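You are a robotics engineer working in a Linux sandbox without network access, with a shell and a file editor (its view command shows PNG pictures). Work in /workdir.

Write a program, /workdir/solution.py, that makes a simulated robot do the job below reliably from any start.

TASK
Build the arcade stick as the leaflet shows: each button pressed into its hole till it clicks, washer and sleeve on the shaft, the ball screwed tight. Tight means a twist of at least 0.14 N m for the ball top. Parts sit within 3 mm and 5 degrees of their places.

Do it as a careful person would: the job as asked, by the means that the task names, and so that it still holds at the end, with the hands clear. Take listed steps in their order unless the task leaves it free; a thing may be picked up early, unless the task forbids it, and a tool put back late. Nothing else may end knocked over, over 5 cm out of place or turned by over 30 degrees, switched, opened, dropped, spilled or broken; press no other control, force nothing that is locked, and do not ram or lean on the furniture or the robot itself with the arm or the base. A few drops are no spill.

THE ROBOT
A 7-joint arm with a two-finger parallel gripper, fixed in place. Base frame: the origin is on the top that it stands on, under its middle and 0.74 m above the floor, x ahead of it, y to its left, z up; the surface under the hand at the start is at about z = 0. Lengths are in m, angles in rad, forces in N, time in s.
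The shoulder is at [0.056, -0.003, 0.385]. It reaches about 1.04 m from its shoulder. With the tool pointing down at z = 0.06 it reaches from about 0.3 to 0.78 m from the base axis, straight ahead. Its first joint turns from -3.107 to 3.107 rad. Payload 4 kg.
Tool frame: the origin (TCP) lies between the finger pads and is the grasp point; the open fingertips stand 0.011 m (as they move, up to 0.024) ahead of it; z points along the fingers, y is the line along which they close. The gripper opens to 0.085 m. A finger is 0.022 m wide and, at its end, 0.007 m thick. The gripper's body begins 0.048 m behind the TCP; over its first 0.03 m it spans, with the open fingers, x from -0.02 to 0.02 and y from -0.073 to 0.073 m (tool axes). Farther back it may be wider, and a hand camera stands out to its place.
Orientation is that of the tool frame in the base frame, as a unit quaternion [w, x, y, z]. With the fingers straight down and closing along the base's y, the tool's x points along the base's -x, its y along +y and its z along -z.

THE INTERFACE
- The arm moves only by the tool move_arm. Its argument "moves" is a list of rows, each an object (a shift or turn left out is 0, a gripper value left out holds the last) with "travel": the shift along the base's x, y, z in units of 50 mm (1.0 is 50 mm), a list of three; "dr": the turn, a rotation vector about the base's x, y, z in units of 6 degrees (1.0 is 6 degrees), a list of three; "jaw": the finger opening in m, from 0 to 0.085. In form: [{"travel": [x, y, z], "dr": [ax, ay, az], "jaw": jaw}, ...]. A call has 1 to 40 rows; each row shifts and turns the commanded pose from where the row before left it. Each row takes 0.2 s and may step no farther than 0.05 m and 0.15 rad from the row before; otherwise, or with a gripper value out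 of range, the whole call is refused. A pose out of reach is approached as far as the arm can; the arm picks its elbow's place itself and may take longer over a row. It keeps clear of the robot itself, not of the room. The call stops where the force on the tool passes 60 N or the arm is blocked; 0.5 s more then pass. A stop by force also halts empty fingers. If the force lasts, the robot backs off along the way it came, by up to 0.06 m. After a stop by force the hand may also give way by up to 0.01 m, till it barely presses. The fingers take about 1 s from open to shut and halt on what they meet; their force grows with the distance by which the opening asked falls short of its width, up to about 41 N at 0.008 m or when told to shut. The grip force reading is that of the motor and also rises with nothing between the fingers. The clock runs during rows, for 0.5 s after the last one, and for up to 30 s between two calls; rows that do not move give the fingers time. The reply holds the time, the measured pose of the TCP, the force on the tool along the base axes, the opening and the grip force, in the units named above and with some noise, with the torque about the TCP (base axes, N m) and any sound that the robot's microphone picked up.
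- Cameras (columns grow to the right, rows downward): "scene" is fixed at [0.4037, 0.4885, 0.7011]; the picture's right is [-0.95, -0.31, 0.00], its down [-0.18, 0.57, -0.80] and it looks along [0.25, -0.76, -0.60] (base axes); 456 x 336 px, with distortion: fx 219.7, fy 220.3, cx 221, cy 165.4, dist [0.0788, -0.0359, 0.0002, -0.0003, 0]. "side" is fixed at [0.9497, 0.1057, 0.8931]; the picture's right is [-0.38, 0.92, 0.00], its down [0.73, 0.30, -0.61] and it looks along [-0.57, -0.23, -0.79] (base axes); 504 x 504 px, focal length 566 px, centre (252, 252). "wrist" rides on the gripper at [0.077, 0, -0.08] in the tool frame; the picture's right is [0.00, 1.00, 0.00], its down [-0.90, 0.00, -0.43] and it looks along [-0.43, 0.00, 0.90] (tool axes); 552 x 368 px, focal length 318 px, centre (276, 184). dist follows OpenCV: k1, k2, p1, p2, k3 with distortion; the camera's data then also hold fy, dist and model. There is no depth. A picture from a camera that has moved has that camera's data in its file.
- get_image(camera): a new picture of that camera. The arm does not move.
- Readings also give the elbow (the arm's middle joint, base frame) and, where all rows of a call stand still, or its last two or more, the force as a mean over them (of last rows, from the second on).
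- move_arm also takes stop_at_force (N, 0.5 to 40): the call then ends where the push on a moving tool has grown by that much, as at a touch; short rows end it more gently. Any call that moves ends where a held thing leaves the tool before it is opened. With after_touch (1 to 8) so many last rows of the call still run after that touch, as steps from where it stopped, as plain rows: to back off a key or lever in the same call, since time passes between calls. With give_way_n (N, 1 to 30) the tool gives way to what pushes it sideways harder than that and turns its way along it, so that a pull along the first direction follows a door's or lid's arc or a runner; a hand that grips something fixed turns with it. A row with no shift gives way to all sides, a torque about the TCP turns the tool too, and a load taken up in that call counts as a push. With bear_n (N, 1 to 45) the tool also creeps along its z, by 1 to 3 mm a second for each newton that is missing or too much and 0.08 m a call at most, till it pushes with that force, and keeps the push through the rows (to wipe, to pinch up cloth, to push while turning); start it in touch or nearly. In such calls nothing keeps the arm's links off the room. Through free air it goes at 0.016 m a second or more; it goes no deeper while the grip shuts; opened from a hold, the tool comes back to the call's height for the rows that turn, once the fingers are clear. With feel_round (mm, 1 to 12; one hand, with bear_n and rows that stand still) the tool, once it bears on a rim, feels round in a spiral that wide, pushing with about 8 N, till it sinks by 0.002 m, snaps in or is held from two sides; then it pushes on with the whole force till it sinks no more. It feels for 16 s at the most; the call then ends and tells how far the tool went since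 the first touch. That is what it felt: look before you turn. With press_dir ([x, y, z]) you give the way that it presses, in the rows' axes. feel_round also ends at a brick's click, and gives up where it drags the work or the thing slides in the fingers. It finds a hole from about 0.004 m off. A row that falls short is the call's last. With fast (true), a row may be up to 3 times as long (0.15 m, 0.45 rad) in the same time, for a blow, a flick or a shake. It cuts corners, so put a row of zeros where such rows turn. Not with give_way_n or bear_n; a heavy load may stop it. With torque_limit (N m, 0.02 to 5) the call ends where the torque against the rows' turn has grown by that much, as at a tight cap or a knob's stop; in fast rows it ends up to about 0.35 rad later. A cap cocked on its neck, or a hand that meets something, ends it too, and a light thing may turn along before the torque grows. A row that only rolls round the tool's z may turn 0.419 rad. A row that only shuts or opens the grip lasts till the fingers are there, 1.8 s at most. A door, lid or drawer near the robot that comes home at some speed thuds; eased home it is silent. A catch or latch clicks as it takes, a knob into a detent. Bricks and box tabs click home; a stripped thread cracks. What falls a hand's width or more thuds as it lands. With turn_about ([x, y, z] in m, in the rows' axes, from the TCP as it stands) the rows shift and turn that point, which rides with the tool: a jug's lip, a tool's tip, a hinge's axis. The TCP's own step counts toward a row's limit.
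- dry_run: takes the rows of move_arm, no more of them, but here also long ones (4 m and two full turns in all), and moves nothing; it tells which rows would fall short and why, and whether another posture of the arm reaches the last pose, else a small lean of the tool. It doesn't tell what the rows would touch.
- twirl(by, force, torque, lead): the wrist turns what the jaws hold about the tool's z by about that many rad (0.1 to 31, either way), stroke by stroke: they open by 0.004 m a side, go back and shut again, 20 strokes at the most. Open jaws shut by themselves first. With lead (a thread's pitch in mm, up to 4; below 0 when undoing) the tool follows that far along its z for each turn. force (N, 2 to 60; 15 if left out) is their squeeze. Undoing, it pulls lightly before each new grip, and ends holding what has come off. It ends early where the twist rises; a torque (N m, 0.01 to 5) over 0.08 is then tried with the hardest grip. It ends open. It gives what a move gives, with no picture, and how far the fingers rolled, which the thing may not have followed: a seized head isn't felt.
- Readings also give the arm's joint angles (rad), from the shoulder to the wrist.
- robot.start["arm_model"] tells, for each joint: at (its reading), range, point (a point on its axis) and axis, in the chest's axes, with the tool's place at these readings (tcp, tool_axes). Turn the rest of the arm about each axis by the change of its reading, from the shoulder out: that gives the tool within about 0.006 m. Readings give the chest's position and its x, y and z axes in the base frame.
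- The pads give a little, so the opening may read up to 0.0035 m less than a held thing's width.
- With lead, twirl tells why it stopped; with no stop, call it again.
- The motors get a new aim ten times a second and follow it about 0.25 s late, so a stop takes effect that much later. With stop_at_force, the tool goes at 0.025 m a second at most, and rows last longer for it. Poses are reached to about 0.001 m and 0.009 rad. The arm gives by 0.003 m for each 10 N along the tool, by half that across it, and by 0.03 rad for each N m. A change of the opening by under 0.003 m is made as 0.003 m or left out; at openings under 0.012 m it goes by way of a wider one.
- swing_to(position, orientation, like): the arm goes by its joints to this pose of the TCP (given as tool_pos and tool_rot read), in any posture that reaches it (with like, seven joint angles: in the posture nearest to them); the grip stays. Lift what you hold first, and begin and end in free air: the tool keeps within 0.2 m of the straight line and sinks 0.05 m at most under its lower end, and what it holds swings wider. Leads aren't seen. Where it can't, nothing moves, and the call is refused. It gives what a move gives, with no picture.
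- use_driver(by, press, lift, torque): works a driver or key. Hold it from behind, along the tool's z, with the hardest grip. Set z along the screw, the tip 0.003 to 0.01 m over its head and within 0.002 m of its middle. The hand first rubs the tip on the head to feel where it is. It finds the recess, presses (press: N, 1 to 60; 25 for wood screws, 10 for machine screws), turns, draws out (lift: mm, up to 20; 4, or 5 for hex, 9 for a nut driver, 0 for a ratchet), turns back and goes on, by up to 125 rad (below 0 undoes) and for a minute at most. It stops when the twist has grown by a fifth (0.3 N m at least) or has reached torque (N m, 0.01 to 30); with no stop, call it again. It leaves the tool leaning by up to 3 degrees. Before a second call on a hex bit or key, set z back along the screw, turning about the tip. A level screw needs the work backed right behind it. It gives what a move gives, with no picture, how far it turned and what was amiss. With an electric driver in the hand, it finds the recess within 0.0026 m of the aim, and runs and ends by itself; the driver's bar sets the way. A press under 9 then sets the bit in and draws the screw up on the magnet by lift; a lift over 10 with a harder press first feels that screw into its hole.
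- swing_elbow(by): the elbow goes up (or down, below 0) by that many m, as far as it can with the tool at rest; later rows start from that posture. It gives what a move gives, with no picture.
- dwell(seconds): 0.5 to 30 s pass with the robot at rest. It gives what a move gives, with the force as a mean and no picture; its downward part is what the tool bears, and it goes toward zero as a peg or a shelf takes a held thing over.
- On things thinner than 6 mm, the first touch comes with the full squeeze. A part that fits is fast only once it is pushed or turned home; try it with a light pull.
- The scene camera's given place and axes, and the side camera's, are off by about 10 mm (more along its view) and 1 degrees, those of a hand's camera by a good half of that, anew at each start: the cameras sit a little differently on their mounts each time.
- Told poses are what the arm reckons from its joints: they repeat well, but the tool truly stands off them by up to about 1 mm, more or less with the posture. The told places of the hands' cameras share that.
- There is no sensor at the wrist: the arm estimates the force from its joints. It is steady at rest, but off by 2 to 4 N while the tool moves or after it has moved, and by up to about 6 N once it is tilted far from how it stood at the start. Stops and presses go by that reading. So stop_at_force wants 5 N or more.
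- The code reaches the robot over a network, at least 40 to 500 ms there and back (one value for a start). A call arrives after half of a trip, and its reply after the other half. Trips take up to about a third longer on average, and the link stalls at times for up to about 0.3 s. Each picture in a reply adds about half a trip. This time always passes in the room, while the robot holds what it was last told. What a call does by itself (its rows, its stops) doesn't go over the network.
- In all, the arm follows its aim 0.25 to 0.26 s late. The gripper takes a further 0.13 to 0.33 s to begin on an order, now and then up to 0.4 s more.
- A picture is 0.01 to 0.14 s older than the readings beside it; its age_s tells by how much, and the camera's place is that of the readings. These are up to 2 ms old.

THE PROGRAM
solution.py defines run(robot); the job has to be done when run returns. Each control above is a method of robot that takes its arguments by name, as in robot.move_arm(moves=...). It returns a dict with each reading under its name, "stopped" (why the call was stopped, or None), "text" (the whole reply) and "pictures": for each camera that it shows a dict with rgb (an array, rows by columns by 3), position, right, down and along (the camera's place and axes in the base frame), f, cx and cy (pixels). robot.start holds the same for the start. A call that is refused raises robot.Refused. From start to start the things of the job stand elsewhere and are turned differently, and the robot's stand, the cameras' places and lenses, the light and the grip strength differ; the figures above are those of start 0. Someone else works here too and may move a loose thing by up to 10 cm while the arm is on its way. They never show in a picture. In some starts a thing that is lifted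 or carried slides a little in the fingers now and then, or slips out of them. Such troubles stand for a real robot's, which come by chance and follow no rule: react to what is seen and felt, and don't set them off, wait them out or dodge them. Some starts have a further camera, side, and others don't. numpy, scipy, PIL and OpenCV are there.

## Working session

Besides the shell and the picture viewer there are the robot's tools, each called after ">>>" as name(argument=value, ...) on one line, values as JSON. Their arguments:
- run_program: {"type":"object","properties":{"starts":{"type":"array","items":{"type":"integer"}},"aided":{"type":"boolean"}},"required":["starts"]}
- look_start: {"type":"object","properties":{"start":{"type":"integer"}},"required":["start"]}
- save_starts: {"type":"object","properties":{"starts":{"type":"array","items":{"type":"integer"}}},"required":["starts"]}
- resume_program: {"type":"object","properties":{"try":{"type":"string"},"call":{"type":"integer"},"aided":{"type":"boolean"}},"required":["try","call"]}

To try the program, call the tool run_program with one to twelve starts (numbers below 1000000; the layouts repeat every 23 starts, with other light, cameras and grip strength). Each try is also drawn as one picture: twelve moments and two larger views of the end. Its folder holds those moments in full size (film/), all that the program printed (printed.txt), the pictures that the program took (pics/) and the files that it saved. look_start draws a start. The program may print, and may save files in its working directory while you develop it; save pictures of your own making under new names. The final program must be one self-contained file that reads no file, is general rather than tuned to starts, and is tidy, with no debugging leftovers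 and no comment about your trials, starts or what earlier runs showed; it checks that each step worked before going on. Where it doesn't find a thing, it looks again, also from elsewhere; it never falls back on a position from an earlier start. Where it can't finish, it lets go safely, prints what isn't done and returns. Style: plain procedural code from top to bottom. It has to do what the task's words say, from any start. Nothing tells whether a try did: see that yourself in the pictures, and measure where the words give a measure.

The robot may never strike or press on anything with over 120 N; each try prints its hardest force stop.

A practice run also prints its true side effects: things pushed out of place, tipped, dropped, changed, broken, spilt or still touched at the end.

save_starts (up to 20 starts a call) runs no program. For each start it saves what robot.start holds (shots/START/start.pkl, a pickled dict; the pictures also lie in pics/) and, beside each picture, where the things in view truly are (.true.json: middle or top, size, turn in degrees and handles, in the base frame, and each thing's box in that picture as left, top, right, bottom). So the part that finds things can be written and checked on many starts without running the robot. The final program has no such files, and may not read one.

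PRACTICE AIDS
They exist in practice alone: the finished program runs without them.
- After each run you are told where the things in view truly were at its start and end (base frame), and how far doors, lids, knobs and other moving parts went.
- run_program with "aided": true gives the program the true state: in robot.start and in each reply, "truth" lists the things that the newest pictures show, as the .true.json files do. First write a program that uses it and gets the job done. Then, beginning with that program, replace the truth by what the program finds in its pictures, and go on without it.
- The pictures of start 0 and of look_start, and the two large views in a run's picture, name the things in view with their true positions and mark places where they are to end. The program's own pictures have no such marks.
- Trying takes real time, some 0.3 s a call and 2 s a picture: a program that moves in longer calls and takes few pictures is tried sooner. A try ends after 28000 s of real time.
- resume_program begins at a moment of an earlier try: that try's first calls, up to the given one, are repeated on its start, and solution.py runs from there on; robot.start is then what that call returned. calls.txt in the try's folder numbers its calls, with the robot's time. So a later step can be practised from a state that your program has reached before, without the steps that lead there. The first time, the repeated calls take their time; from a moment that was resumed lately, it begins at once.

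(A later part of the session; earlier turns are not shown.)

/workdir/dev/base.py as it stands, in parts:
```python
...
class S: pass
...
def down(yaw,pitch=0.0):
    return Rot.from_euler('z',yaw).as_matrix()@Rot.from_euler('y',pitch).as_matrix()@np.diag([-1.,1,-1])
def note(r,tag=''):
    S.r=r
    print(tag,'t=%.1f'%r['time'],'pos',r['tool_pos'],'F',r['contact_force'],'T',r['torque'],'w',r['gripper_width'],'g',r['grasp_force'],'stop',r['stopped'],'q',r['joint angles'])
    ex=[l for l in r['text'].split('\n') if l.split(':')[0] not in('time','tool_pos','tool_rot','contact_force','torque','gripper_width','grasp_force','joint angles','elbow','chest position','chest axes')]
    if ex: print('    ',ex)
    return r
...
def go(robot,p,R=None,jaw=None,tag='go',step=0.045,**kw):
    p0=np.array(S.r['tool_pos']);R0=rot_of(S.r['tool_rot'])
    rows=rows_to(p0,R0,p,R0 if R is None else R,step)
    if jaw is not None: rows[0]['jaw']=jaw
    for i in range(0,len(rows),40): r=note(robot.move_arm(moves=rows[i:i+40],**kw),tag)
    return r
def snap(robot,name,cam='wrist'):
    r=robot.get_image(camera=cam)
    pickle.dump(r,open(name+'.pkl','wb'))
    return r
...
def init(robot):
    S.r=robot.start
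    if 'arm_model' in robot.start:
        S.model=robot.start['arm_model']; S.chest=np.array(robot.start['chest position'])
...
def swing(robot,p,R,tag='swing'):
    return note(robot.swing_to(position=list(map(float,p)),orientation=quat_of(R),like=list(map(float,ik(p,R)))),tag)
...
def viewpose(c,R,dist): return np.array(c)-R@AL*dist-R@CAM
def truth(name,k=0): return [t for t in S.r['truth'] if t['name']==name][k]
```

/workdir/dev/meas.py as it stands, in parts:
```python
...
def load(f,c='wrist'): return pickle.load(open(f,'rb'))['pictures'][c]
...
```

View /workdir/view/a.png

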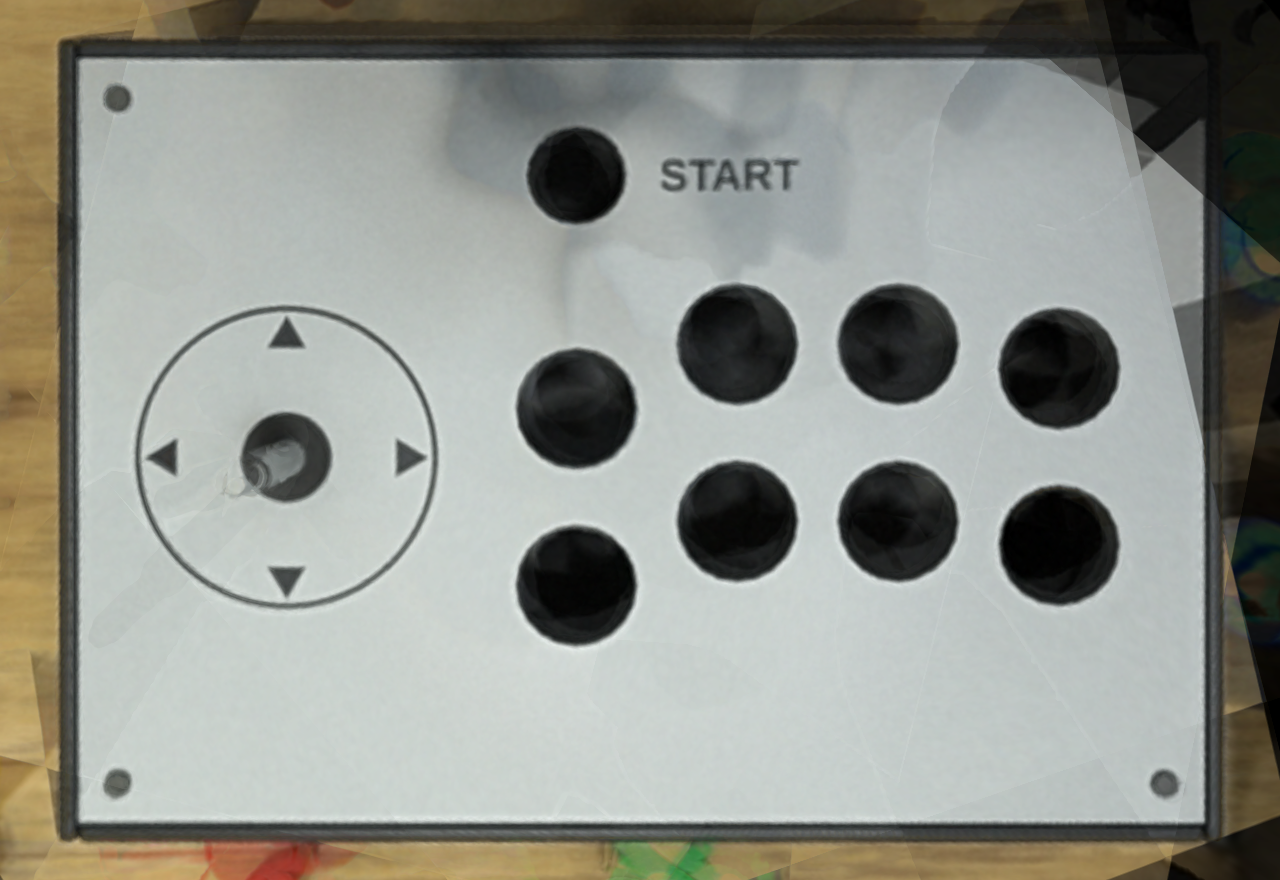

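```bash
cd /workdir && python3 - <<'EOF'
s=open('dev/base.py').read()
s=s.replace("""'stop',r['stopped'],'q',r['joint angles'])""","""r['stopped'] or '',r['joint angles'] if tag=='swing' or 'q' in tag else '')""").replace("'chest axes')]","'chest axes',\"joints allow a turn about the tool's z of\")]")
s+='''
def tip(w): return 0.011+np.sqrt(0.0575**2-(0.037-(0.085-w)/2)**2)-0.044
def step(robot,d=(0,0,0),jaw=None,tag='step',n=1,**kw):
    rows=[dict(travel=[x/0.05/n for x in d]) for _ in range(n)]
    if jaw is not None: rows[0]['jaw']=jaw
    return note(robot.move_arm(moves=rows,**kw),tag)
def az(p): return np.arctan2(p[1],p[0]-0.06)
HOLES=np.array([[-16,66],[-16,8],[24,24],[64,24],[104,18],[-16,-36],[24,-20],[64,-20],[104,-26],[-88,-4]])/1000
def hole(k):
    t=truth('arcade stick case'); a=np.radians(t['yaw']);c,s=np.cos(a),np.sin(a)
    return np.array(t['centre'][:2])+np.array([[c,-s],[s,c]])@HOLES[k]
def show(name):
    print('      ',[(t['centre'],t['yaw'],t['tilt'],t['foot_top_z']) for t in S.r['truth'] if t['name']==name])
'''
open('dev/base.py','w').write(s)
EOF
cat dev/base.py > solution.py; cat >> solution.py <<'EOF'
def run(robot):
    init(robot)
    go(robot,[0.36,-0.3,0.33])
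    for name in ['ball top','shaft sleeve','small arcade button','red arcade button']:
        c=np.array(truth(name)['centre']); y=np.pi+az(c); nm=name.split()[0]
        if nm=='shaft': y=np.pi
        swing(robot,[c[0],c[1],0.2],down(y))
        R=down(y,-0.6); swing(robot,viewpose(c+[0,0,0.03],R,0.15),R); snap(robot,nm+'_b')
        swing(robot,[c[0],c[1],0.12],down(y))
        go(robot,[c[0],c[1],0.085],jaw=0.05); snap(robot,nm+'_a')
    name='red arcade button'
    go(robot,[c[0],c[1],0.019+tip(.033)]); snap(robot,'red_open')
    step(robot,jaw=0.026,tag='close'); show(name); snap(robot,'red_shut')
    step(robot,(0,0,0.1),n=3); show(name); snap(robot,'red_up')
    h=hole(1); swing(robot,[*h,0.15],down(np.pi)); h=hole(1)
    go(robot,[*h,0.13]); h=hole(1); go(robot,[*h,0.13]); show('arcade stick case'); snap(robot,'red_over')
    go(robot,[*h,0.056+0.019+tip(.033)+0.005]); show(name); snap(robot,'red_near')
    for i in range(16):
        r=step(robot,(0,0,-0.002)); show(name)
        if r['contact_force'][2]>14: break
    snap(robot,'red_in')
    step(robot,(0,0,0.003)); step(robot,jaw=0.04); step(robot,(0,0,0.03)); show(name); snap(robot,'red_let')
    step(robot,jaw=0.004)
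    step(robot,(0,0,-0.04),stop_at_force=6); show(name)
    for i in range(8):
        r=step(robot,(0,0,-0.002)); show(name)
        if r['contact_force'][2]>35: break
    step(robot,(0,0,0.04)); show(name); snap(robot,'red_done')
EOF
```

```text
(no output)
```

>>> run_program(starts=[0], aided=true)

```text
start 0: the program crashed; ended at 9 s after 3 calls; force stops 0; side effects: none; picture: runs/005_start0/film.png
truly, at the start (base frame, m): arcade stick case middle [0.375, -0.205, 0.047], turned 180.0 degrees; dust washer middle [0.599, -0.204, 0.016], turned -71.0 degrees; shaft sleeve middle [0.448, -0.341, 0.012], turned -66.0 degrees; red arcade button middle [0.466, -0.046, 0.014], turned -103.0 degrees; yellow arcade button middle [0.581, -0.05, 0.014], turned 109.0 degrees; green arcade button middle [0.346, -0.049, 0.014], turned -31.0 degrees; blue arcade button middle [0.177, -0.249, 0.014], turned 79.0 degrees; blue arcade button middle [0.139, -0.121, 0.014], turned -40.0 degrees; green arcade button middle [0.747, -0.295, 0.014], turned -176.0 degrees; yellow arcade button middle [0.354, -0.353, 0.014], turned 9.0 degrees; red arcade button middle [0.122, -0.385, 0.014], turned -145.0 degrees; small arcade button middle [0.142, -0.449, 0.014], turned 2.0 degrees; ball top middle [0.658, -0.065, 0.016], turned 111.0 degrees; arcade stick leaflet middle [0.408, -0.5, 0.133], turned -179.0 degrees; black lotion pump middle [0.033, -0.265, 0.111], slid to -0.0 (shut 0.0, open 0.006); black lotion top middle [0.033, -0.27, 0.053], turned 90.0 degrees
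truly, at the end (base frame, m): arcade stick case middle [0.375, -0.205, 0.047], turned 180.0 degrees; dust washer middle [0.599, -0.204, 0.016], turned -71.0 degrees; shaft sleeve middle [0.448, -0.341, 0.012], turned -66.0 degrees; red arcade button middle [0.466, -0.046, 0.014], turned -103.0 degrees; yellow arcade button middle [0.581, -0.05, 0.014], turned 109.0 degrees; green arcade button middle [0.346, -0.049, 0.014], turned -31.0 degrees; blue arcade button middle [0.177, -0.249, 0.014], turned 79.0 degrees; blue arcade button middle [0.139, -0.121, 0.014], turned -40.0 degrees; green arcade button middle [0.747, -0.295, 0.014], turned -176.0 degrees; yellow arcade button middle [0.354, -0.353, 0.014], turned 9.0 degrees; red arcade button middle [0.122, -0.385, 0.014], turned -145.0 degrees; small arcade button middle [0.142, -0.449, 0.014], turned 2.0 degrees; ball top middle [0.658, -0.065, 0.016], turned 111.0 degrees; washer rest middle [0.599, -0.204, 0.007], turned -71.0 degrees
truly, parts that move: black lotion pump slides from 0 (shut) to 6 (open) mm: -0 at the start, -0 to -0 on the way, -0 at the end
go t=1.1 pos [0.3597, -0.2996, 0.3301] F [3.0, 1.3, -1.2] T [-0.22, 0.37, 0.02] w 0.0851 g 0.2  
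swing t=8.6 pos [0.6583, -0.0648, 0.1996] F [3.4, -0.4, -0.5] T [0.05, 0.29, -0.17] w 0.0851 g 0.1  [-0.11, 0.878, 0.0, 1.171, 0.0, 1.096, -0.003]
Traceback (most recent call last):
  File "solution.py", line 76, in run
    R=down(y,-0.6); swing(robot,viewpose(c+[0,0,0.03],R,0.15),R); snap(robot,nm+'_b')
                    ~~~~~^^^^^^^^^^^^^^^^^^^^^^^^^^^^^^^^^^^^^^^
  File "solution.py", line 52, in swing
    return note(robot.swing_to(position=list(map(float,p)),orientation=quat_of(R),like=list(map(float,ik(p,R)))),tag)
                ~~~~~~~~~~~~~~^^^^^^^^^^^^^^^^^^^^^^^^^^^^^^^^^^^^^^^^^^^^^^^^^^^^^^^^^^^^^^^^^^^^^^^^^^^^^^^^^^
Refused: it found no way there; nothing moved
```

```bash
cd /workdir && sed -i "s/R=down(y,-0.6); swing/R=down(y+(1.3 if nm=='small' else 2.0 if nm!='shaft' else 2.2),-0.6); swing/; s/c+\[0,0,0.03\],R,0.15/c+[0,0,0.03 if nm!='shaft' else 0.08],R,0.15/" solution.py
```

```text
(no output)
```

>>> run_program(starts=[0], aided=true)

```text
start 0: the program ran to its end; ended at 96 s after 70 calls; force stops 0; side effects: none; picture: runs/006_start0/film.png
truly, at the start (base frame, m): arcade stick case middle [0.375, -0.205, 0.047], turned 180.0 degrees; dust washer middle [0.599, -0.204, 0.016], turned -71.0 degrees; shaft sleeve middle [0.448, -0.341, 0.012], turned -66.0 degrees; red arcade button middle [0.466, -0.046, 0.014], turned -103.0 degrees; yellow arcade button middle [0.581, -0.05, 0.014], turned 109.0 degrees; green arcade button middle [0.346, -0.049, 0.014], turned -31.0 degrees; blue arcade button middle [0.177, -0.249, 0.014], turned 79.0 degrees; blue arcade button middle [0.139, -0.121, 0.014], turned -40.0 degrees; green arcade button middle [0.747, -0.295, 0.014], turned -176.0 degrees; yellow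 arcade button middle [0.354, -0.353, 0.014], turned 9.0 degrees; red arcade button middle [0.122, -0.385, 0.014], turned -145.0 degrees; small arcade button middle [0.142, -0.449, 0.014], turned 2.0 degrees; ball top middle [0.658, -0.065, 0.016], turned 111.0 degrees; arcade stick leaflet middle [0.408, -0.5, 0.133], turned -179.0 degrees; black lotion pump middle [0.033, -0.265, 0.111], slid to -0.0 (shut 0.0, open 0.006); black lotion top middle [0.033, -0.27, 0.053], turned 90.0 degrees
truly, at the end (base frame, m): arcade stick case middle [0.375, -0.205, 0.047], turned 180.0 degrees; dust washer middle [0.599, -0.204, 0.016], turned -71.0 degrees; shaft sleeve middle [0.448, -0.341, 0.012], turned -66.0 degrees; red arcade button middle [0.391, -0.213, 0.051], turned -97.0 degrees; yellow arcade button middle [0.581, -0.05, 0.014], turned 109.0 degrees; green arcade button middle [0.346, -0.049, 0.014], turned -31.0 degrees; blue arcade button middle [0.177, -0.249, 0.014], turned 79.0 degrees; blue arcade button middle [0.139, -0.121, 0.014], turned -40.0 degrees; green arcade button middle [0.747, -0.295, 0.014], turned -176.0 degrees; yellow arcade button middle [0.354, -0.353, 0.014], turned 9.0 degrees; red arcade button middle [0.122, -0.385, 0.014], turned -145.0 degrees; small arcade button middle [0.142, -0.449, 0.014], turned 2.0 degrees; ball top middle [0.658, -0.065, 0.016], turned 111.0 degrees; washer rest middle [0.599, -0.204, 0.007], turned -71.0 degrees; arcade stick leaflet middle [0.416, -0.51, 0.133], turned -177.0 degrees; black lotion pump middle [0.033, -0.265, 0.111], slid to -0.0 (shut 0.0, open 0.006)
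truly, parts that move: black lotion pump slides from 0 (shut) to 6 (open) mm: -0 at the start, -0 to -0 on the way, -0 at the end; red mist button slides from 0 (shut) to 5 (open) mm: -0 at the start, -0 to -0 on the way, -0 at the end
.9, 0.4, -1.0] T [-0.15, 0.56, -0.16] w 0.0037 g 0.0  
     ['mean force: [3.92, 0.44, -1.01]']
step t=88.8 pos [0.3912, -0.2139, 0.0888] F [2.3, -0.3, 0.9] T [-0.09, 0.36, -0.05] w 0.0037 g 0.1 stopped in row 1: the force on the tool changed by as much as was asked; the commanded pose now lies on the row's line, as far along as the tool got 
     ["stopped in row 1: the force on the tool changed by as much as was asked; the commanded pose now lies on the row's line, as far along as the tool got"]
       [([0.391, -0.213, 0.051], -97.0, 0, [0.036, 0.065]), ([0.122, -0.385, 0.014], -145.0, 0, [0.0, 0.029])]
step t=89.6 pos [0.3913, -0.2136, 0.0888] F [2.2, 1.6, 5.7] T [0.09, 0.42, -0.06] w 0.0007 g 2.2  
       [([0.391, -0.213, 0.051], -97.0, 0, [0.036, 0.065]), ([0.122, -0.385, 0.014], -145.0, 0, [0.0, 0.029])]
step t=90.4 pos [0.3915, -0.2137, 0.0886] F [0.9, 1.0, 9.5] T [-0.08, 0.4, -0.07] w 0.0 g 1.8  
       [([0.391, -0.213, 0.051], -97.0, 0, [0.036, 0.065]), ([0.122, -0.385, 0.014], -145.0, 0, [0.0, 0.029])]
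step t=91.2 pos [0.3915, -0.2137, 0.0886] F [-0.2, 1.5, 15.0] T [-0.05, 0.47, -0.05] w 0.0 g 1.0  
       [([0.391, -0.213, 0.051], -97.0, 0, [0.036, 0.065]), ([0.122, -0.385, 0.014], -145.0, 0, [0.0, 0.029])]
step t=91.9 pos [0.3916, -0.2137, 0.0886] F [-1.1, 2.1, 19.6] T [-0.03, 0.49, -0.05] w 0.0 g 1.2  
       [([0.391, -0.213, 0.051], -97.0, 0, [0.036, 0.065]), ([0.122, -0.385, 0.014], -145.0, 0, [0.0, 0.029])]
step t=92.7 pos [0.3917, -0.2137, 0.0886] F [-1.9, 2.6, 23.5] T [-0.03, 0.49, -0.06] w 0.0 g 1.0  
       [([0.391, -0.213, 0.051], -97.0, 0, [0.036, 0.065]), ([0.122, -0.385, 0.014], -145.0, 0, [0.0, 0.029])]
step t=93.5 pos [0.3918, -0.2137, 0.0885] F [-2.9, 3.2, 28.7] T [-0.02, 0.53, -0.06] w 0.0 g 1.4  
       [([0.391, -0.213, 0.051], -97.0, 0, [0.036, 0.065]), ([0.122, -0.385, 0.014], -145.0, 0, [0.0, 0.029])]
step t=94.2 pos [0.3918, -0.2138, 0.0885] F [-2.6, 4.1, 32.7] T [0.02, 0.54, -0.07] w 0.0 g 1.1  
       [([0.391, -0.213, 0.051], -97.0, 0, [0.036, 0.065]), ([0.122, -0.385, 0.014], -145.0, 0, [0.0, 0.029])]
step t=95.0 pos [0.3919, -0.2138, 0.0885] F [-3.1, 3.5, 36.9] T [0.01, 0.51, -0.06] w 0.0 g 1.3  
       [([0.391, -0.213, 0.051], -97.0, 0, [0.036, 0.065]), ([0.122, -0.385, 0.014], -145.0, 0, [0.0, 0.029])]
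step t=95.8 pos [0.3907, -0.2128, 0.1126] F [1.3, -1.1, -0.4] T [0.24, 0.11, -0.3] w 0.0037 g 0.0  
       [([0.391, -0.213, 0.051], -97.0, 0, [0.036, 0.065]), ([0.122, -0.385, 0.014], -145.0, 0, [0.0, 0.029])]
```

```bash
cd /workdir && sed -e 's/T \[[^]]*\]//; s/, (\[0.122.*//' runs/006_start0/printed.txt | grep -v "mean force" | awk '/^       /{printf "%s",$0;next}{printf "\n%s",$0}' | sed 's/  */ /g' | cut -c1-170 | head -48; cat > dev/sheet.py <<'EOF'
import sys,pickle,cv2,numpy as np
D,cols,k,y0,y1,x0,x1=sys.argv[1],int(sys.argv[2]),float(sys.argv[3]),*map(int,sys.argv[4:8])
ims=[]
for n in sys.argv[8:]:
    try: im=pickle.load(open(f'{D}/{n}.pkl','rb'))['pictures']['wrist']['rgb'][:,:,::-1]
    except FileNotFoundError: im=cv2.imread(f'{D}/pics/{n}_wrist.png')
    im=cv2.resize(im[::-1,::-1][y0:y1,x0:x1],None,fx=k,fy=k,interpolation=cv2.INTER_CUBIC)
    cv2.putText(im,n,(4,16),0,.5,(255,255,0),1); ims.append(im)
while len(ims)%cols: ims.append(ims[0]*0)
cv2.imwrite('/workdir/view/a.png',np.vstack([np.hstack(ims[i:i+cols]) for i in range(0,len(ims),cols)]))
EOF
python3 dev/sheet.py runs/006_start0 6 2 30 330 206 346 ball_a ball_b shaft_a small_a small_b red_b red_a red_shut red_over red_near red_in red_done
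```

```text
go t=1.1 pos [0.3597, -0.2996, 0.3301] F [3.0, 1.3, -1.2] w 0.0851 g 0.2 
swing t=8.6 pos [0.6583, -0.0648, 0.1996] F [3.4, -0.4, -0.5] w 0.0851 g 0.1 [-0.11, 0.878, 0.0, 1.171, 0.0, 1.096, -0.003]
swing t=12.2 pos [0.6514, -0.0452, 0.0985] F [2.2, -1.5, -0.5] w 0.0851 g 0.1 [0.22, 1.025, -0.002, 1.464, 0.89, 0.813, 0.986]
swing t=15.9 pos [0.6587, -0.0653, 0.1202] F [2.8, 0.8, -0.5] w 0.0851 g 0.1 [-0.115, 0.984, -0.01, 1.225, 0.014, 0.932, -0.007]
go t=17.2 pos [0.657, -0.0651, 0.0845] F [3.4, 0.5, 0.4] w 0.0504 g 0.0 
swing t=20.3 pos [0.4484, -0.3408, 0.2001] F [2.2, 0.6, -1.2] w 0.0504 g 0.0 [-0.723, 0.7, -0.002, 1.548, 0.005, 0.892, 0.721]
swing t=28.6 pos [0.4358, -0.3235, 0.1447] F [3.5, -1.7, 0.4] w 0.0504 g 0.0 [-0.613, 0.693, -0.031, 2.257, 2.604, 0.435, 0.211]
swing t=37.0 pos [0.4482, -0.3407, 0.1197] F [2.2, -0.3, 0.3] w 0.0504 g 0.0 [-0.733, 0.834, -0.014, 1.599, 0.012, 0.709, 0.716]
go t=37.7 pos [0.448, -0.3412, 0.0859] F [2.8, -0.3, -2.2] w 0.0504 g 0.1 
swing t=40.6 pos [0.1412, -0.4486, 0.2] F [1.9, 1.4, 0.2] w 0.0504 g 0.0 [-1.379, 0.592, 0.028, 1.773, -0.03, 0.775, 0.037]
swing t=43.0 pos [0.1628, -0.4504, 0.0967] F [2.5, 0.8, -0.8] w 0.0504 g 0.1 [-1.037, 1.014, 0.005, 1.496, 0.538, 1.075, 0.579]
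swing t=45.5 pos [0.1416, -0.4492, 0.1203] F [3.2, 0.3, -0.4] w 0.0504 g 0.1 [-1.375, 0.745, 0.028, 1.824, -0.037, 0.571, 0.037]
go t=46.3 pos [0.1423, -0.4488, 0.085] F [1.9, 0.9, -0.4] w 0.0504 g 0.1 
swing t=50.4 pos [0.4663, -0.0458, 0.2002] F [1.5, -1.3, -0.3] w 0.0504 g 0.1 [-0.131, 0.517, -0.023, 1.929, 0.021, 0.698, -0.016]
swing t=54.8 pos [0.4594, -0.026, 0.0969] F [2.2, -0.5, -0.2] w 0.0504 g 0.1 [0.394, 0.852, 0.014, 2.114, 1.258, 0.623, 0.298]
swing t=59.2 pos [0.4662, -0.0464, 0.1199] F [1.5, 0.7, -2.6] w 0.0504 g 0.1 [-0.117, 0.686, 0.003, 1.99, -0.009, 0.463, 0.016]
go t=60.2 pos [0.4652, -0.0459, 0.0846] F [2.0, -1.5, -1.7] w 0.0504 g 0.1 
go t=61.1 pos [0.4672, -0.0458, 0.0432] F [3.7, -0.8, -0.9] w 0.0504 g 0.1 
close t=63.2 pos [0.4668, -0.0458, 0.0435] F [3.8, -0.7, -0.8] w 0.0329 g 23.3 [([0.466, -0.045, 0.014], -104.0, 0, [0.0, 0.029])
step t=64.5 pos [0.4665, -0.0454, 0.1435] F [1.8, 1.2, -2.4] w 0.0329 g 24.3 [([0.466, -0.045, 0.115], -104.0, 0, [0.1, 0.129])
swing t=67.0 pos [0.3908, -0.2133, 0.1501] F [3.5, 1.7, -0.9] w 0.0329 g 23.5 [-0.581, 0.6, -0.007, 2.018, 0.007, 0.527, 0.564]
go t=67.8 pos [0.3913, -0.2125, 0.1303] F [2.7, 0.8, 0.3] w 0.0329 g 24.3 
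go t=68.6 pos [0.3908, -0.2127, 0.1296] F [2.6, 0.5, -0.3] w 0.0329 g 23.9 [([0.375, -0.205, 0.047], 180.0, 0, [0.0, 0.094])]
go t=69.5 pos [0.3905, -0.2136, 0.1029] F [2.2, -0.3, -1.0] w 0.0329 g 24.1 [([0.39, -0.213, 0.074], -97.0, 0, [0.06, 0.089])
step t=70.3 pos [0.3916, -0.2133, 0.1012] F [1.6, -0.3, -0.8] w 0.0329 g 23.7 [([0.391, -0.213, 0.072], -97.0, 0, [0.058, 0.087])
step t=71.1 pos [0.3915, -0.2135, 0.099] F [1.5, 0.2, -1.2] w 0.0329 g 24.6 [([0.391, -0.213, 0.07], -97.0, 0, [0.056, 0.085])
step t=71.9 pos [0.3917, -0.2136, 0.0971] F [2.2, 0.3, -0.5] w 0.0329 g 24.5 [([0.391, -0.213, 0.068], -97.0, 0, [0.054, 0.083])
step t=72.7 pos [0.3914, -0.2135, 0.0958] F [2.0, 0.1, -0.4] w 0.0329 g 24.4 [([0.391, -0.213, 0.067], -97.0, 0, [0.053, 0.082])
step t=73.4 pos [0.3915, -0.2135, 0.0935] F [1.7, 0.5, -0.9] w 0.0329 g 24.5 [([0.391, -0.213, 0.065], -97.0, 0, [0.051, 0.08])
step t=74.2 pos [0.3916, -0.2134, 0.0917] F [2.2, 0.9, -1.4] w 0.0329 g 23.9 [([0.39, -0.213, 0.063], -97.0, 0, [0.048, 0.077])
step t=75.0 pos [0.3914, -0.2133, 0.0897] F [2.7, 1.5, -1.1] w 0.0329 g 23.8 [([0.39, -0.213, 0.061], -97.0, 0, [0.046, 0.075])
step t=75.8 pos [0.3913, -0.2133, 0.0873] F [3.0, 1.2, -1.7] w 0.0329 g 24.4 [([0.39, -0.213, 0.059], -97.0, 0, [0.044, 0.073])
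step t=76.5 pos [0.3914, -0.2133, 0.0854] F [3.1, 1.0, -1.2] w 0.0329 g 24.3 [([0.39, -0.213, 0.056], -97.0, 0, [0.042, 0.071])
step t=77.3 pos [0.3914, -0.2137, 0.0832] F [2.7, 1.0, -1.7] w 0.0329 g 24.0 [([0.39, -0.213, 0.054], -97.0, 0, [0.04, 0.069])
step t=78.1 pos [0.3914, -0.2134, 0.0816] F [2.7, 1.1, -1.3] w 0.0329 g 24.4 [([0.391, -0.213, 0.053], -97.0, 0, [0.038, 0.067])
step t=78.8 pos [0.3917, -0.2134, 0.0805] F [2.2, 1.1, 1.6] w 0.0329 g 24.3 [([0.391, -0.213, 0.052], -97.0, 0, [0.037, 0.066])
step t=79.6 pos [0.3919, -0.2135, 0.0804] F [1.3, 1.7, 6.6] w 0.0329 g 24.1 [([0.391, -0.213, 0.052], -97.0, 0, [0.037, 0.066])
step t=80.6 pos [0.3918, -0.2133, 0.0793] F [2.1, 2.9, 8.8] w 0.0329 g 24.4 
 ['heard: snap'] [([0.391, -0.213, 0.051], -97.0, 0, [0.036, 0.065])
step t=81.3 pos [0.3918, -0.2133, 0.0793] F [1.1, 3.3, 13.7] w 0.0329 g 24.4 [([0.391, -0.213, 0.051], -97.0, 0, [0.036, 0.065])
step t=82.1 pos [0.3918, -0.2133, 0.0793] F [0.0, 3.9, 18.4] w 0.0329 g 24.6 [([0.391, -0.213, 0.051], -97.0, 0, [0.036, 0.065])
step t=83.0 pos [0.3918, -0.2133, 0.0793] F [1.5, 3.0, 11.3] w 0.0329 g 24.4 
step t=84.6 pos [0.3918, -0.2132, 0.0792] F [2.4, 0.9, -0.6] w 0.0396 g 0.0 
step t=85.5 pos [0.3905, -0.2136, 0.1047] F [3.8, 0.8, -1.0] w 0.0396 g 0.2 [([0.391, -0.213, 0.051], -97.0, 0, [0.036, 0.065])
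step t=87.3 pos [0.3906, -0.2137, 0.1043] F [3.9, 0.4, -1.0] w 0.0037 g 0.0 
step t=88.8 pos [0.3912, -0.2139, 0.0888] F [2.3, -0.3, 0.9] w 0.0037 g 0.1 stopped in row 1: the force on the tool changed by as much as was asked; the commanded pose no
 ["stopped in row 1: the force on the tool changed by as much as was asked; the commanded pose now lies on the row's line, as far along as the tool got"] [([0.391, -0.213
```

View /workdir/view/a.png

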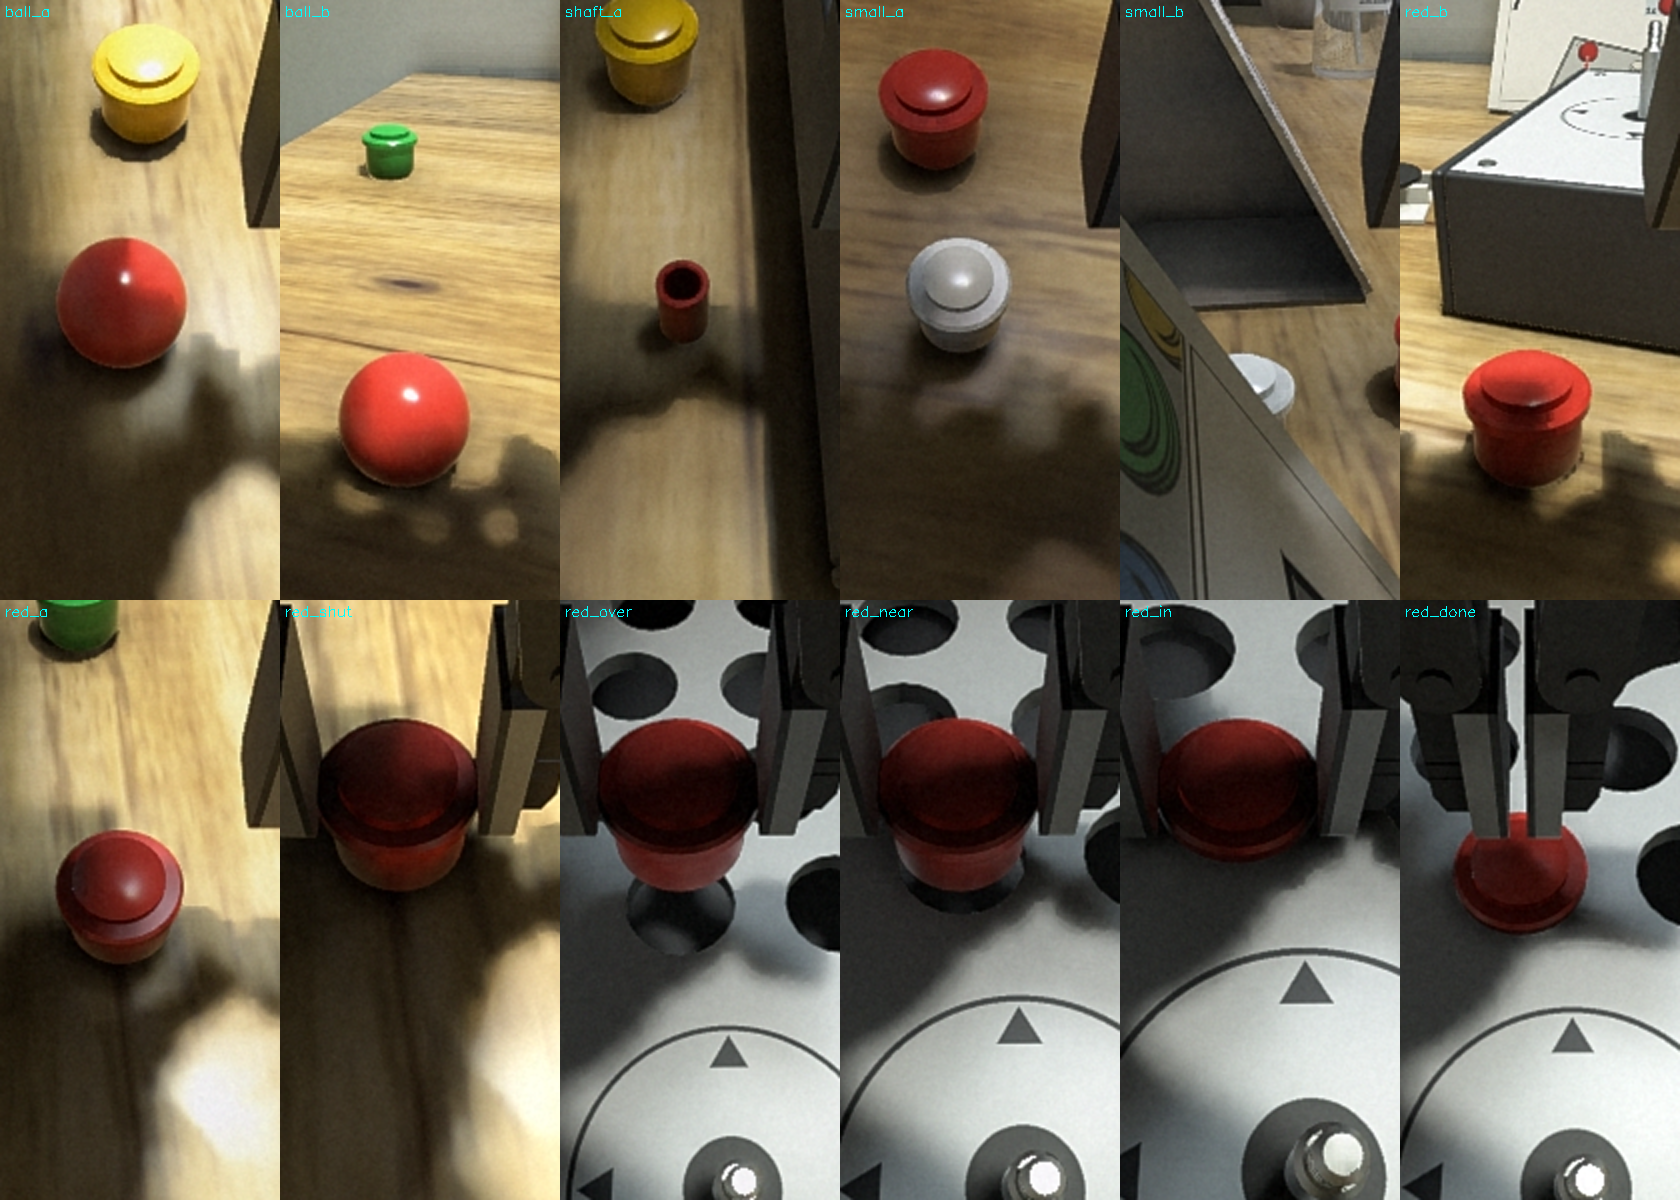

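```bash
cd /workdir && cat dev/base.py > solution.py; cat >> solution.py <<'EOF'
def run(robot):
    init(robot)
    go(robot,[0.36,-0.3,0.33])
    for name,w,ztip,y,zend in [('dust washer',.04,.011,np.radians(199),.0565),('shaft sleeve',.014,.008,np.radians(150),.066),('ball top',.035,.005,np.pi,.088)]:
        c=np.array(truth(name)['centre']); nm=name.split()[0]
        swing(robot,[c[0],c[1],0.16],down(y)); c=np.array(truth(name)['centre'])
        go(robot,[c[0],c[1],0.085],jaw=w+.015); c=np.array(truth(name)['centre'])
        go(robot,[c[0],c[1],ztip+tip(w)+.002]);go(robot,[c[0],c[1],ztip+tip(w)])
        step(robot,jaw=w-.007,tag='close'); show(name); snap(robot,nm+'_shut')
        step(robot,(0,0,0.13),n=3); show(name)
        h=hole(9); swing(robot,[*h,0.17],down(np.radians(180))); h=hole(9)
        z0=0.094+tip(w)+(ztip if nm!='dust' else -.003)
        go(robot,[*h,z0+.02]); h=hole(9); go(robot,[*h,z0+.02]); snap(robot,nm+'_over')
        go(robot,[*h,z0+.002]); show(name); snap(robot,nm+'_near')
        while S.r['tool_pos'][2]>zend+tip(w):
            r=step(robot,(0,0,-0.003 if nm!='ball' else -.0015)); show(name)
            if r['contact_force'][2]>5: break
        snap(robot,nm+'_in')
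        if nm=='ball':
            for i in range(6):
                r=note(robot.twirl(by=15,force=20,torque=0.2,lead=1.0),'twirl q'); show(name)
                if r['stopped']: break
        step(robot,jaw=w+.008); step(robot,(0,0,0.06),n=2); show(name); snap(robot,nm+'_let')
EOF
cat > dev/log.sh <<'EOF'
sed -e 's/, (\[0.122.*//; s/the commanded pose now.*//' $1/printed.txt | grep -v "^ *\['mean force[^']*'\]" | awk '/^       /{printf "%s",$0;next}{printf "\n%s",$0}' | sed 's/  */ /g' | cut -c1-${2:-200}
EOF
```

```text
(no output)
```

>>> run_program(starts=[0], aided=true)

```text
start 0: the program ran to its end; ended at 267 s after 87 calls; force stops 0; side effects: none; picture: runs/007_start0/film.png
truly, at the start (base frame, m): arcade stick case middle [0.375, -0.205, 0.047], turned 180.0 degrees; dust washer middle [0.599, -0.204, 0.016], turned -71.0 degrees; shaft sleeve middle [0.448, -0.341, 0.012], turned -66.0 degrees; red arcade button middle [0.466, -0.046, 0.014], turned -103.0 degrees; yellow arcade button middle [0.581, -0.05, 0.014], turned 109.0 degrees; green arcade button middle [0.346, -0.049, 0.014], turned -31.0 degrees; blue arcade button middle [0.177, -0.249, 0.014], turned 79.0 degrees; blue arcade button middle [0.139, -0.121, 0.014], turned -40.0 degrees; green arcade button middle [0.747, -0.295, 0.014], turned -176.0 degrees; yellow arcade button middle [0.354, -0.353, 0.014], turned 9.0 degrees; red arcade button middle [0.122, -0.385, 0.014], turned -145.0 degrees; small arcade button middle [0.142, -0.449, 0.014], turned 2.0 degrees; ball top middle [0.658, -0.065, 0.016], turned 111.0 degrees; arcade stick leaflet middle [0.408, -0.5, 0.133], turned -179.0 degrees; black lotion pump middle [0.033, -0.265, 0.111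], slid to -0.0 (shut 0.0, open 0.006); black lotion top middle [0.033, -0.27, 0.053], turned 90.0 degrees
truly, at the end (base frame, m): arcade stick case middle [0.375, -0.205, 0.047], turned -180.0 degrees; dust washer middle [0.463, -0.201, 0.058], turned -105.0 degrees; shaft sleeve middle [0.463, -0.201, 0.071], turned -33.0 degrees; red arcade button middle [0.466, -0.046, 0.014], turned -103.0 degrees; yellow arcade button middle [0.581, -0.05, 0.014], turned 109.0 degrees; green arcade button middle [0.346, -0.049, 0.014], turned -31.0 degrees; blue arcade button middle [0.177, -0.249, 0.014], turned 79.0 degrees; blue arcade button middle [0.139, -0.121, 0.014], turned -40.0 degrees; green arcade button middle [0.747, -0.295, 0.014], turned -176.0 degrees; yellow arcade button middle [0.354, -0.353, 0.014], turned 9.0 degrees; red arcade button middle [0.122, -0.385, 0.014], turned -145.0 degrees; small arcade button middle [0.142, -0.449, 0.014], turned 2.0 degrees; ball top middle [0.463, -0.201, 0.1], turned 114.0 degrees; washer rest middle [0.599, -0.204, 0.007], turned -71.0 degrees; arcade stick leaflet middle [0.408, -0.5, 0.133], turned -179.0 degrees; black lotion pump middle [0.033, -0.265, 0.111], slid to -0.0 (shut 0.0, open 0.006)
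truly, parts that move: black lotion pump slides from 0 (shut) to 6 (open) mm: -0 at the start, -0 to -0 on the way, -0 at the end
0  
go t=74.3 pos [0.4627, -0.2019, 0.1426] F [1.4, -1.0, -1.1] T [0.05, 0.18, -0.11] w 0.0345 g 23.8  
go t=75.2 pos [0.4626, -0.2003, 0.1232] F [2.5, -1.5, -0.8] T [0.14, 0.35, 0.01] w 0.0345 g 24.0  
       [([0.463, -0.2, 0.111], 111.0, 0, [0.095, 0.128])]
step t=76.1 pos [0.4629, -0.2003, 0.1224] F [2.3, -1.2, -0.8] T [0.1, 0.34, 0.06] w 0.0345 g 23.6  
       [([0.463, -0.2, 0.11], 111.0, 0, [0.094, 0.127])]
step t=76.9 pos [0.463, -0.2003, 0.1208] F [2.3, -1.4, -0.6] T [0.12, 0.29, 0.05] w 0.0345 g 23.8  
       [([0.463, -0.2, 0.109], 111.0, 0, [0.093, 0.125])]
step t=77.7 pos [0.4629, -0.2009, 0.1201] F [2.8, -2.6, -0.9] T [0.12, 0.38, 0.04] w 0.0345 g 24.1  
       [([0.463, -0.201, 0.108], 110.0, 0, [0.092, 0.124])]
step t=78.4 pos [0.463, -0.2008, 0.1186] F [1.9, -1.7, 0.6] T [0.06, 0.27, 0.07] w 0.0345 g 23.6  
       [([0.463, -0.201, 0.106], 110.0, 0, [0.09, 0.123])]
step t=79.2 pos [0.4629, -0.2008, 0.1186] F [1.8, -2.5, 3.5] T [0.09, 0.31, 0.08] w 0.0345 g 23.9  
       [([0.463, -0.201, 0.106], 110.0, 0, [0.09, 0.123])]
step t=80.0 pos [0.4629, -0.2008, 0.1186] F [1.2, -2.3, 5.6] T [0.1, 0.3, 0.1] w 0.0345 g 24.5  
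       [([0.463, -0.201, 0.106], 110.0, 0, [0.09, 0.123])]
twirl q t=144.8 pos [0.4622, -0.2013, 0.1175] F [1.7, 0.1, -0.8] T [0.09, 0.3, -0.1] w 0.0488 g 0.1  [-0.082, 0.803, 0.588, 1.873, -0.7, 0.674, -1.335]
     ['mean force: [1.71, 0.15, -0.78]', 'fingers rolled: 14.992', 'strokes: 6']
       [([0.463, -0.201, 0.104], -29.0, 0, [0.088, 0.12])]
twirl q t=210.0 pos [0.4624, -0.2014, 0.117] F [4.5, 0.2, 0.1] T [0.0, 0.64, -0.11] w 0.0492 g 0.0  [0.129, 0.948, 0.96, 1.881, -1.025, 0.894, -2.817]
     ['mean force: [4.53, 0.26, 0.08]', 'fingers rolled: 14.312', 'strokes: 6']
       [([0.463, -0.201, 0.102], -130.0, 0, [0.086, 0.118])]
twirl q t=265.0 pos [0.462, -0.2006, 0.1166] F [2.4, 0.5, -1.3] T [0.1, 0.29, -0.04] w 0.0499 g 0.0 the twist at the wrist rose to the torque asked for [-0.162, 0.768, 0.457, 1.894, -0.597, 0.586, -1.007]
     ['mean force: [2.31, 0.54, -1.06]', 'fingers rolled: 7.854', 'strokes: 5', 'stopped: the twist at the wrist rose to the torque asked for']
       [([0.463, -0.201, 0.1], 114.0, 0, [0.084, 0.117])]
step t=266.2 pos [0.462, -0.2006, 0.1167] F [2.5, 0.6, -1.2] T [0.08, 0.31, -0.06] w 0.0428 g 0.1  
     ['mean force: [2.5, 0.56, -1.2]']
step t=267.1 pos [0.4619, -0.2001, 0.1771] F [2.1, -0.3, -0.2] T [0.08, 0.21, -0.09] w 0.0432 g 0.1  
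       [([0.463, -0.201, 0.1], 114.0, 0, [0.084, 0.117])]
```

```bash
cd /workdir && sh dev/log.sh runs/007_start0 | sed 's/T \[[^]]*\]//' | sed -n '7p;12,30p;33,48p'; python3 dev/sheet.py runs/007_start0 6 1.8 30 250 206 346 dust_shut dust_over dust_near dust_let shaft_shut shaft_over shaft_near shaft_let ball_shut ball_over ball_in ball_let
```

```text
close t=17.5 pos [0.5988, -0.2042, 0.0345] F [3.6, -0.1, -0.6]  w 0.04 g 24.7 [([0.599, -0.204, 0.016], -71.0, 0, [0.014, 0.017])]
go t=23.9 pos [0.463, -0.2003, 0.1154] F [2.8, -1.5, -0.1]  w 0.0389 g 23.5 [([0.463, -0.2, 0.098], -103.0, 0, [0.097, 0.1])]
step t=24.7 pos [0.4634, -0.2008, 0.1121] F [2.4, -1.3, -0.1]  w 0.0389 g 23.3 [([0.464, -0.2, 0.095], -103.0, 1, [0.093, 0.097])]
step t=25.5 pos [0.4631, -0.2013, 0.1096] F [2.1, -1.3, -0.1]  w 0.0389 g 23.7 [([0.464, -0.201, 0.093], -103.0, 1, [0.091, 0.094])]
step t=26.3 pos [0.4631, -0.2011, 0.107] F [1.7, -0.8, 0.1]  w 0.0389 g 23.2 [([0.463, -0.201, 0.09], -103.0, 1, [0.088, 0.092])]
step t=27.1 pos [0.4628, -0.2004, 0.103] F [1.8, -0.9, -0.2]  w 0.0389 g 23.2 [([0.463, -0.2, 0.086], -103.0, 0, [0.084, 0.088])]
step t=27.8 pos [0.4631, -0.2013, 0.1] F [0.9, -1.0, -0.3]  w 0.0389 g 22.6 [([0.463, -0.201, 0.083], -103.0, 1, [0.081, 0.085])]
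step t=28.6 pos [0.463, -0.2009, 0.0975] F [0.2, -1.2, -0.1]  w 0.0389 g 23.1 [([0.464, -0.201, 0.08], -103.0, 1, [0.079, 0.082])]
step t=29.4 pos [0.4635, -0.201, 0.0945] F [0.1, -1.2, 0.1]  w 0.0389 g 23.3 [([0.464, -0.201, 0.078], -103.0, 1, [0.076, 0.079])]
step t=30.1 pos [0.463, -0.2008, 0.0913] F [0.9, -1.6, 0.3]  w 0.0389 g 22.3 [([0.463, -0.201, 0.074], -103.0, 0, [0.073, 0.076])]
step t=31.0 pos [0.4632, -0.2011, 0.0879] F [0.8, -1.3, -0.3]  w 0.0389 g 24.1 [([0.464, -0.201, 0.071], -103.0, 0, [0.069, 0.073])]
step t=31.8 pos [0.4633, -0.201, 0.0857] F [1.3, -1.5, -0.9]  w 0.0389 g 22.7 [([0.464, -0.201, 0.068], -103.0, 1, [0.067, 0.07])]
step t=32.5 pos [0.4633, -0.2013, 0.0827] F [1.3, -1.2, -0.6]  w 0.0389 g 23.4 [([0.464, -0.201, 0.066], -103.0, 1, [0.064, 0.067])]
step t=33.3 pos [0.4634, -0.2013, 0.0799] F [1.4, -0.1, -0.6]  w 0.0389 g 22.8 [([0.464, -0.201, 0.063], -103.0, 1, [0.061, 0.065])]
step t=34.1 pos [0.4634, -0.2011, 0.0786] F [0.6, 0.1, 3.8]  w 0.0389 g 22.8 [([0.464, -0.201, 0.062], -103.0, 0, [0.06, 0.063])]
step t=35.6 pos [0.4633, -0.201, 0.0786] F [1.5, -0.4, -1.0]  w 0.0476 g 0.1 
step t=36.6 pos [0.4628, -0.2008, 0.137] F [3.3, -0.5, -0.7]  w 0.0476 g 0.1 [([0.463, -0.201, 0.058], -105.0, 0, [0.056, 0.059])]
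swing t=38.4 pos [0.4481, -0.3411, 0.1598] F [2.3, 1.3, -1.1]  w 0.0476 g 0.2 [-0.726, 0.764, -0.002, 1.576, -0.002, 0.801, 0.199]
go t=39.9 pos [0.4486, -0.3408, 0.0854] F [2.3, -1.9, 1.5]  w 0.0288 g 0.0 
go t=40.8 pos [0.4481, -0.343, 0.0365] F [2.1, -1.6, 5.8]  w 0.0288 g 0.1 
step t=44.9 pos [0.4471, -0.3385, 0.1597] F [2.6, -0.1, 1.0]  w 0.0136 g 24.0 [([0.446, -0.337, 0.136], -64.0, 1, [0.123, 0.148])]
swing t=46.5 pos [0.4634, -0.2006, 0.1703] F [2.2, 1.2, -0.5]  w 0.0136 g 23.5 [-0.469, 0.639, -0.005, 1.813, 0.005, 0.688, 0.461]
go t=47.3 pos [0.4623, -0.2019, 0.1462] F [3.1, -0.3, 0.1]  w 0.0136 g 23.9 
go t=48.0 pos [0.4635, -0.1998, 0.1457] F [3.3, -0.7, 0.0]  w 0.0136 g 23.6 
go t=48.9 pos [0.4622, -0.2015, 0.1293] F [2.7, -1.1, 1.1]  w 0.0136 g 23.9 [([0.46, -0.201, 0.105], -34.0, 1, [0.093, 0.118])]
step t=49.8 pos [0.4628, -0.2017, 0.1266] F [2.1, -1.4, 0.9]  w 0.0136 g 23.3 [([0.461, -0.202, 0.103], -34.0, 1, [0.09, 0.115])]
step t=50.6 pos [0.4628, -0.2017, 0.1235] F [1.7, -0.5, 0.4]  w 0.0136 g 23.8 [([0.461, -0.202, 0.1], -34.0, 1, [0.087, 0.112])]
step t=51.3 pos [0.4632, -0.2019, 0.12] F [1.6, 0.2, 0.5]  w 0.0136 g 23.7 [([0.461, -0.202, 0.096], -34.0, 1, [0.084, 0.108])]
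step t=52.1 pos [0.464, -0.2017, 0.119] F [3.1, 1.5, 3.7]  w 0.0136 g 23.7 [([0.462, -0.202, 0.095], -34.0, 1, [0.083, 0.107])]
step t=52.9 pos [0.464, -0.2013, 0.1142] F [3.5, 0.8, 0.2]  w 0.0136 g 23.8 [([0.462, -0.201, 0.09], -33.0, 1, [0.078, 0.103])]
step t=53.6 pos [0.4638, -0.2015, 0.1114] F [4.0, 0.8, 0.5]  w 0.0136 g 23.5 [([0.462, -0.201, 0.088], -33.0, 1, [0.075, 0.1])]
step t=54.4 pos [0.4639, -0.2017, 0.1085] F [3.3, 1.0, 0.5]  w 0.0136 g 23.7 [([0.462, -0.201, 0.085], -33.0, 1, [0.072, 0.097])]
step t=55.2 pos [0.464, -0.2016, 0.1058] F [3.3, 0.7, 0.5]  w 0.0136 g 23.7 [([0.462, -0.201, 0.082], -33.0, 1, [0.069, 0.094])]
step t=56.0 pos [0.4639, -0.2016, 0.1029] F [4.2, 0.7, 0.2]  w 0.0136 g 23.7 [([0.462, -0.201, 0.079], -33.0, 1, [0.067, 0.091])]
step t=56.8 pos [0.4642, -0.2014, 0.0999] F [4.5, 0.3, 0.9]  w 0.0136 g 23.8 [([0.462, -0.201, 0.076], -33.0, 1, [0.064, 0.088])]
step t=57.5 pos [0.4643, -0.2016, 0.0969] F [4.6, 0.4, 0.7]  w 0.0136 g 23.9 [([0.463, -0.201, 0.073], -33.0, 1, [0.061, 0.085])]
```

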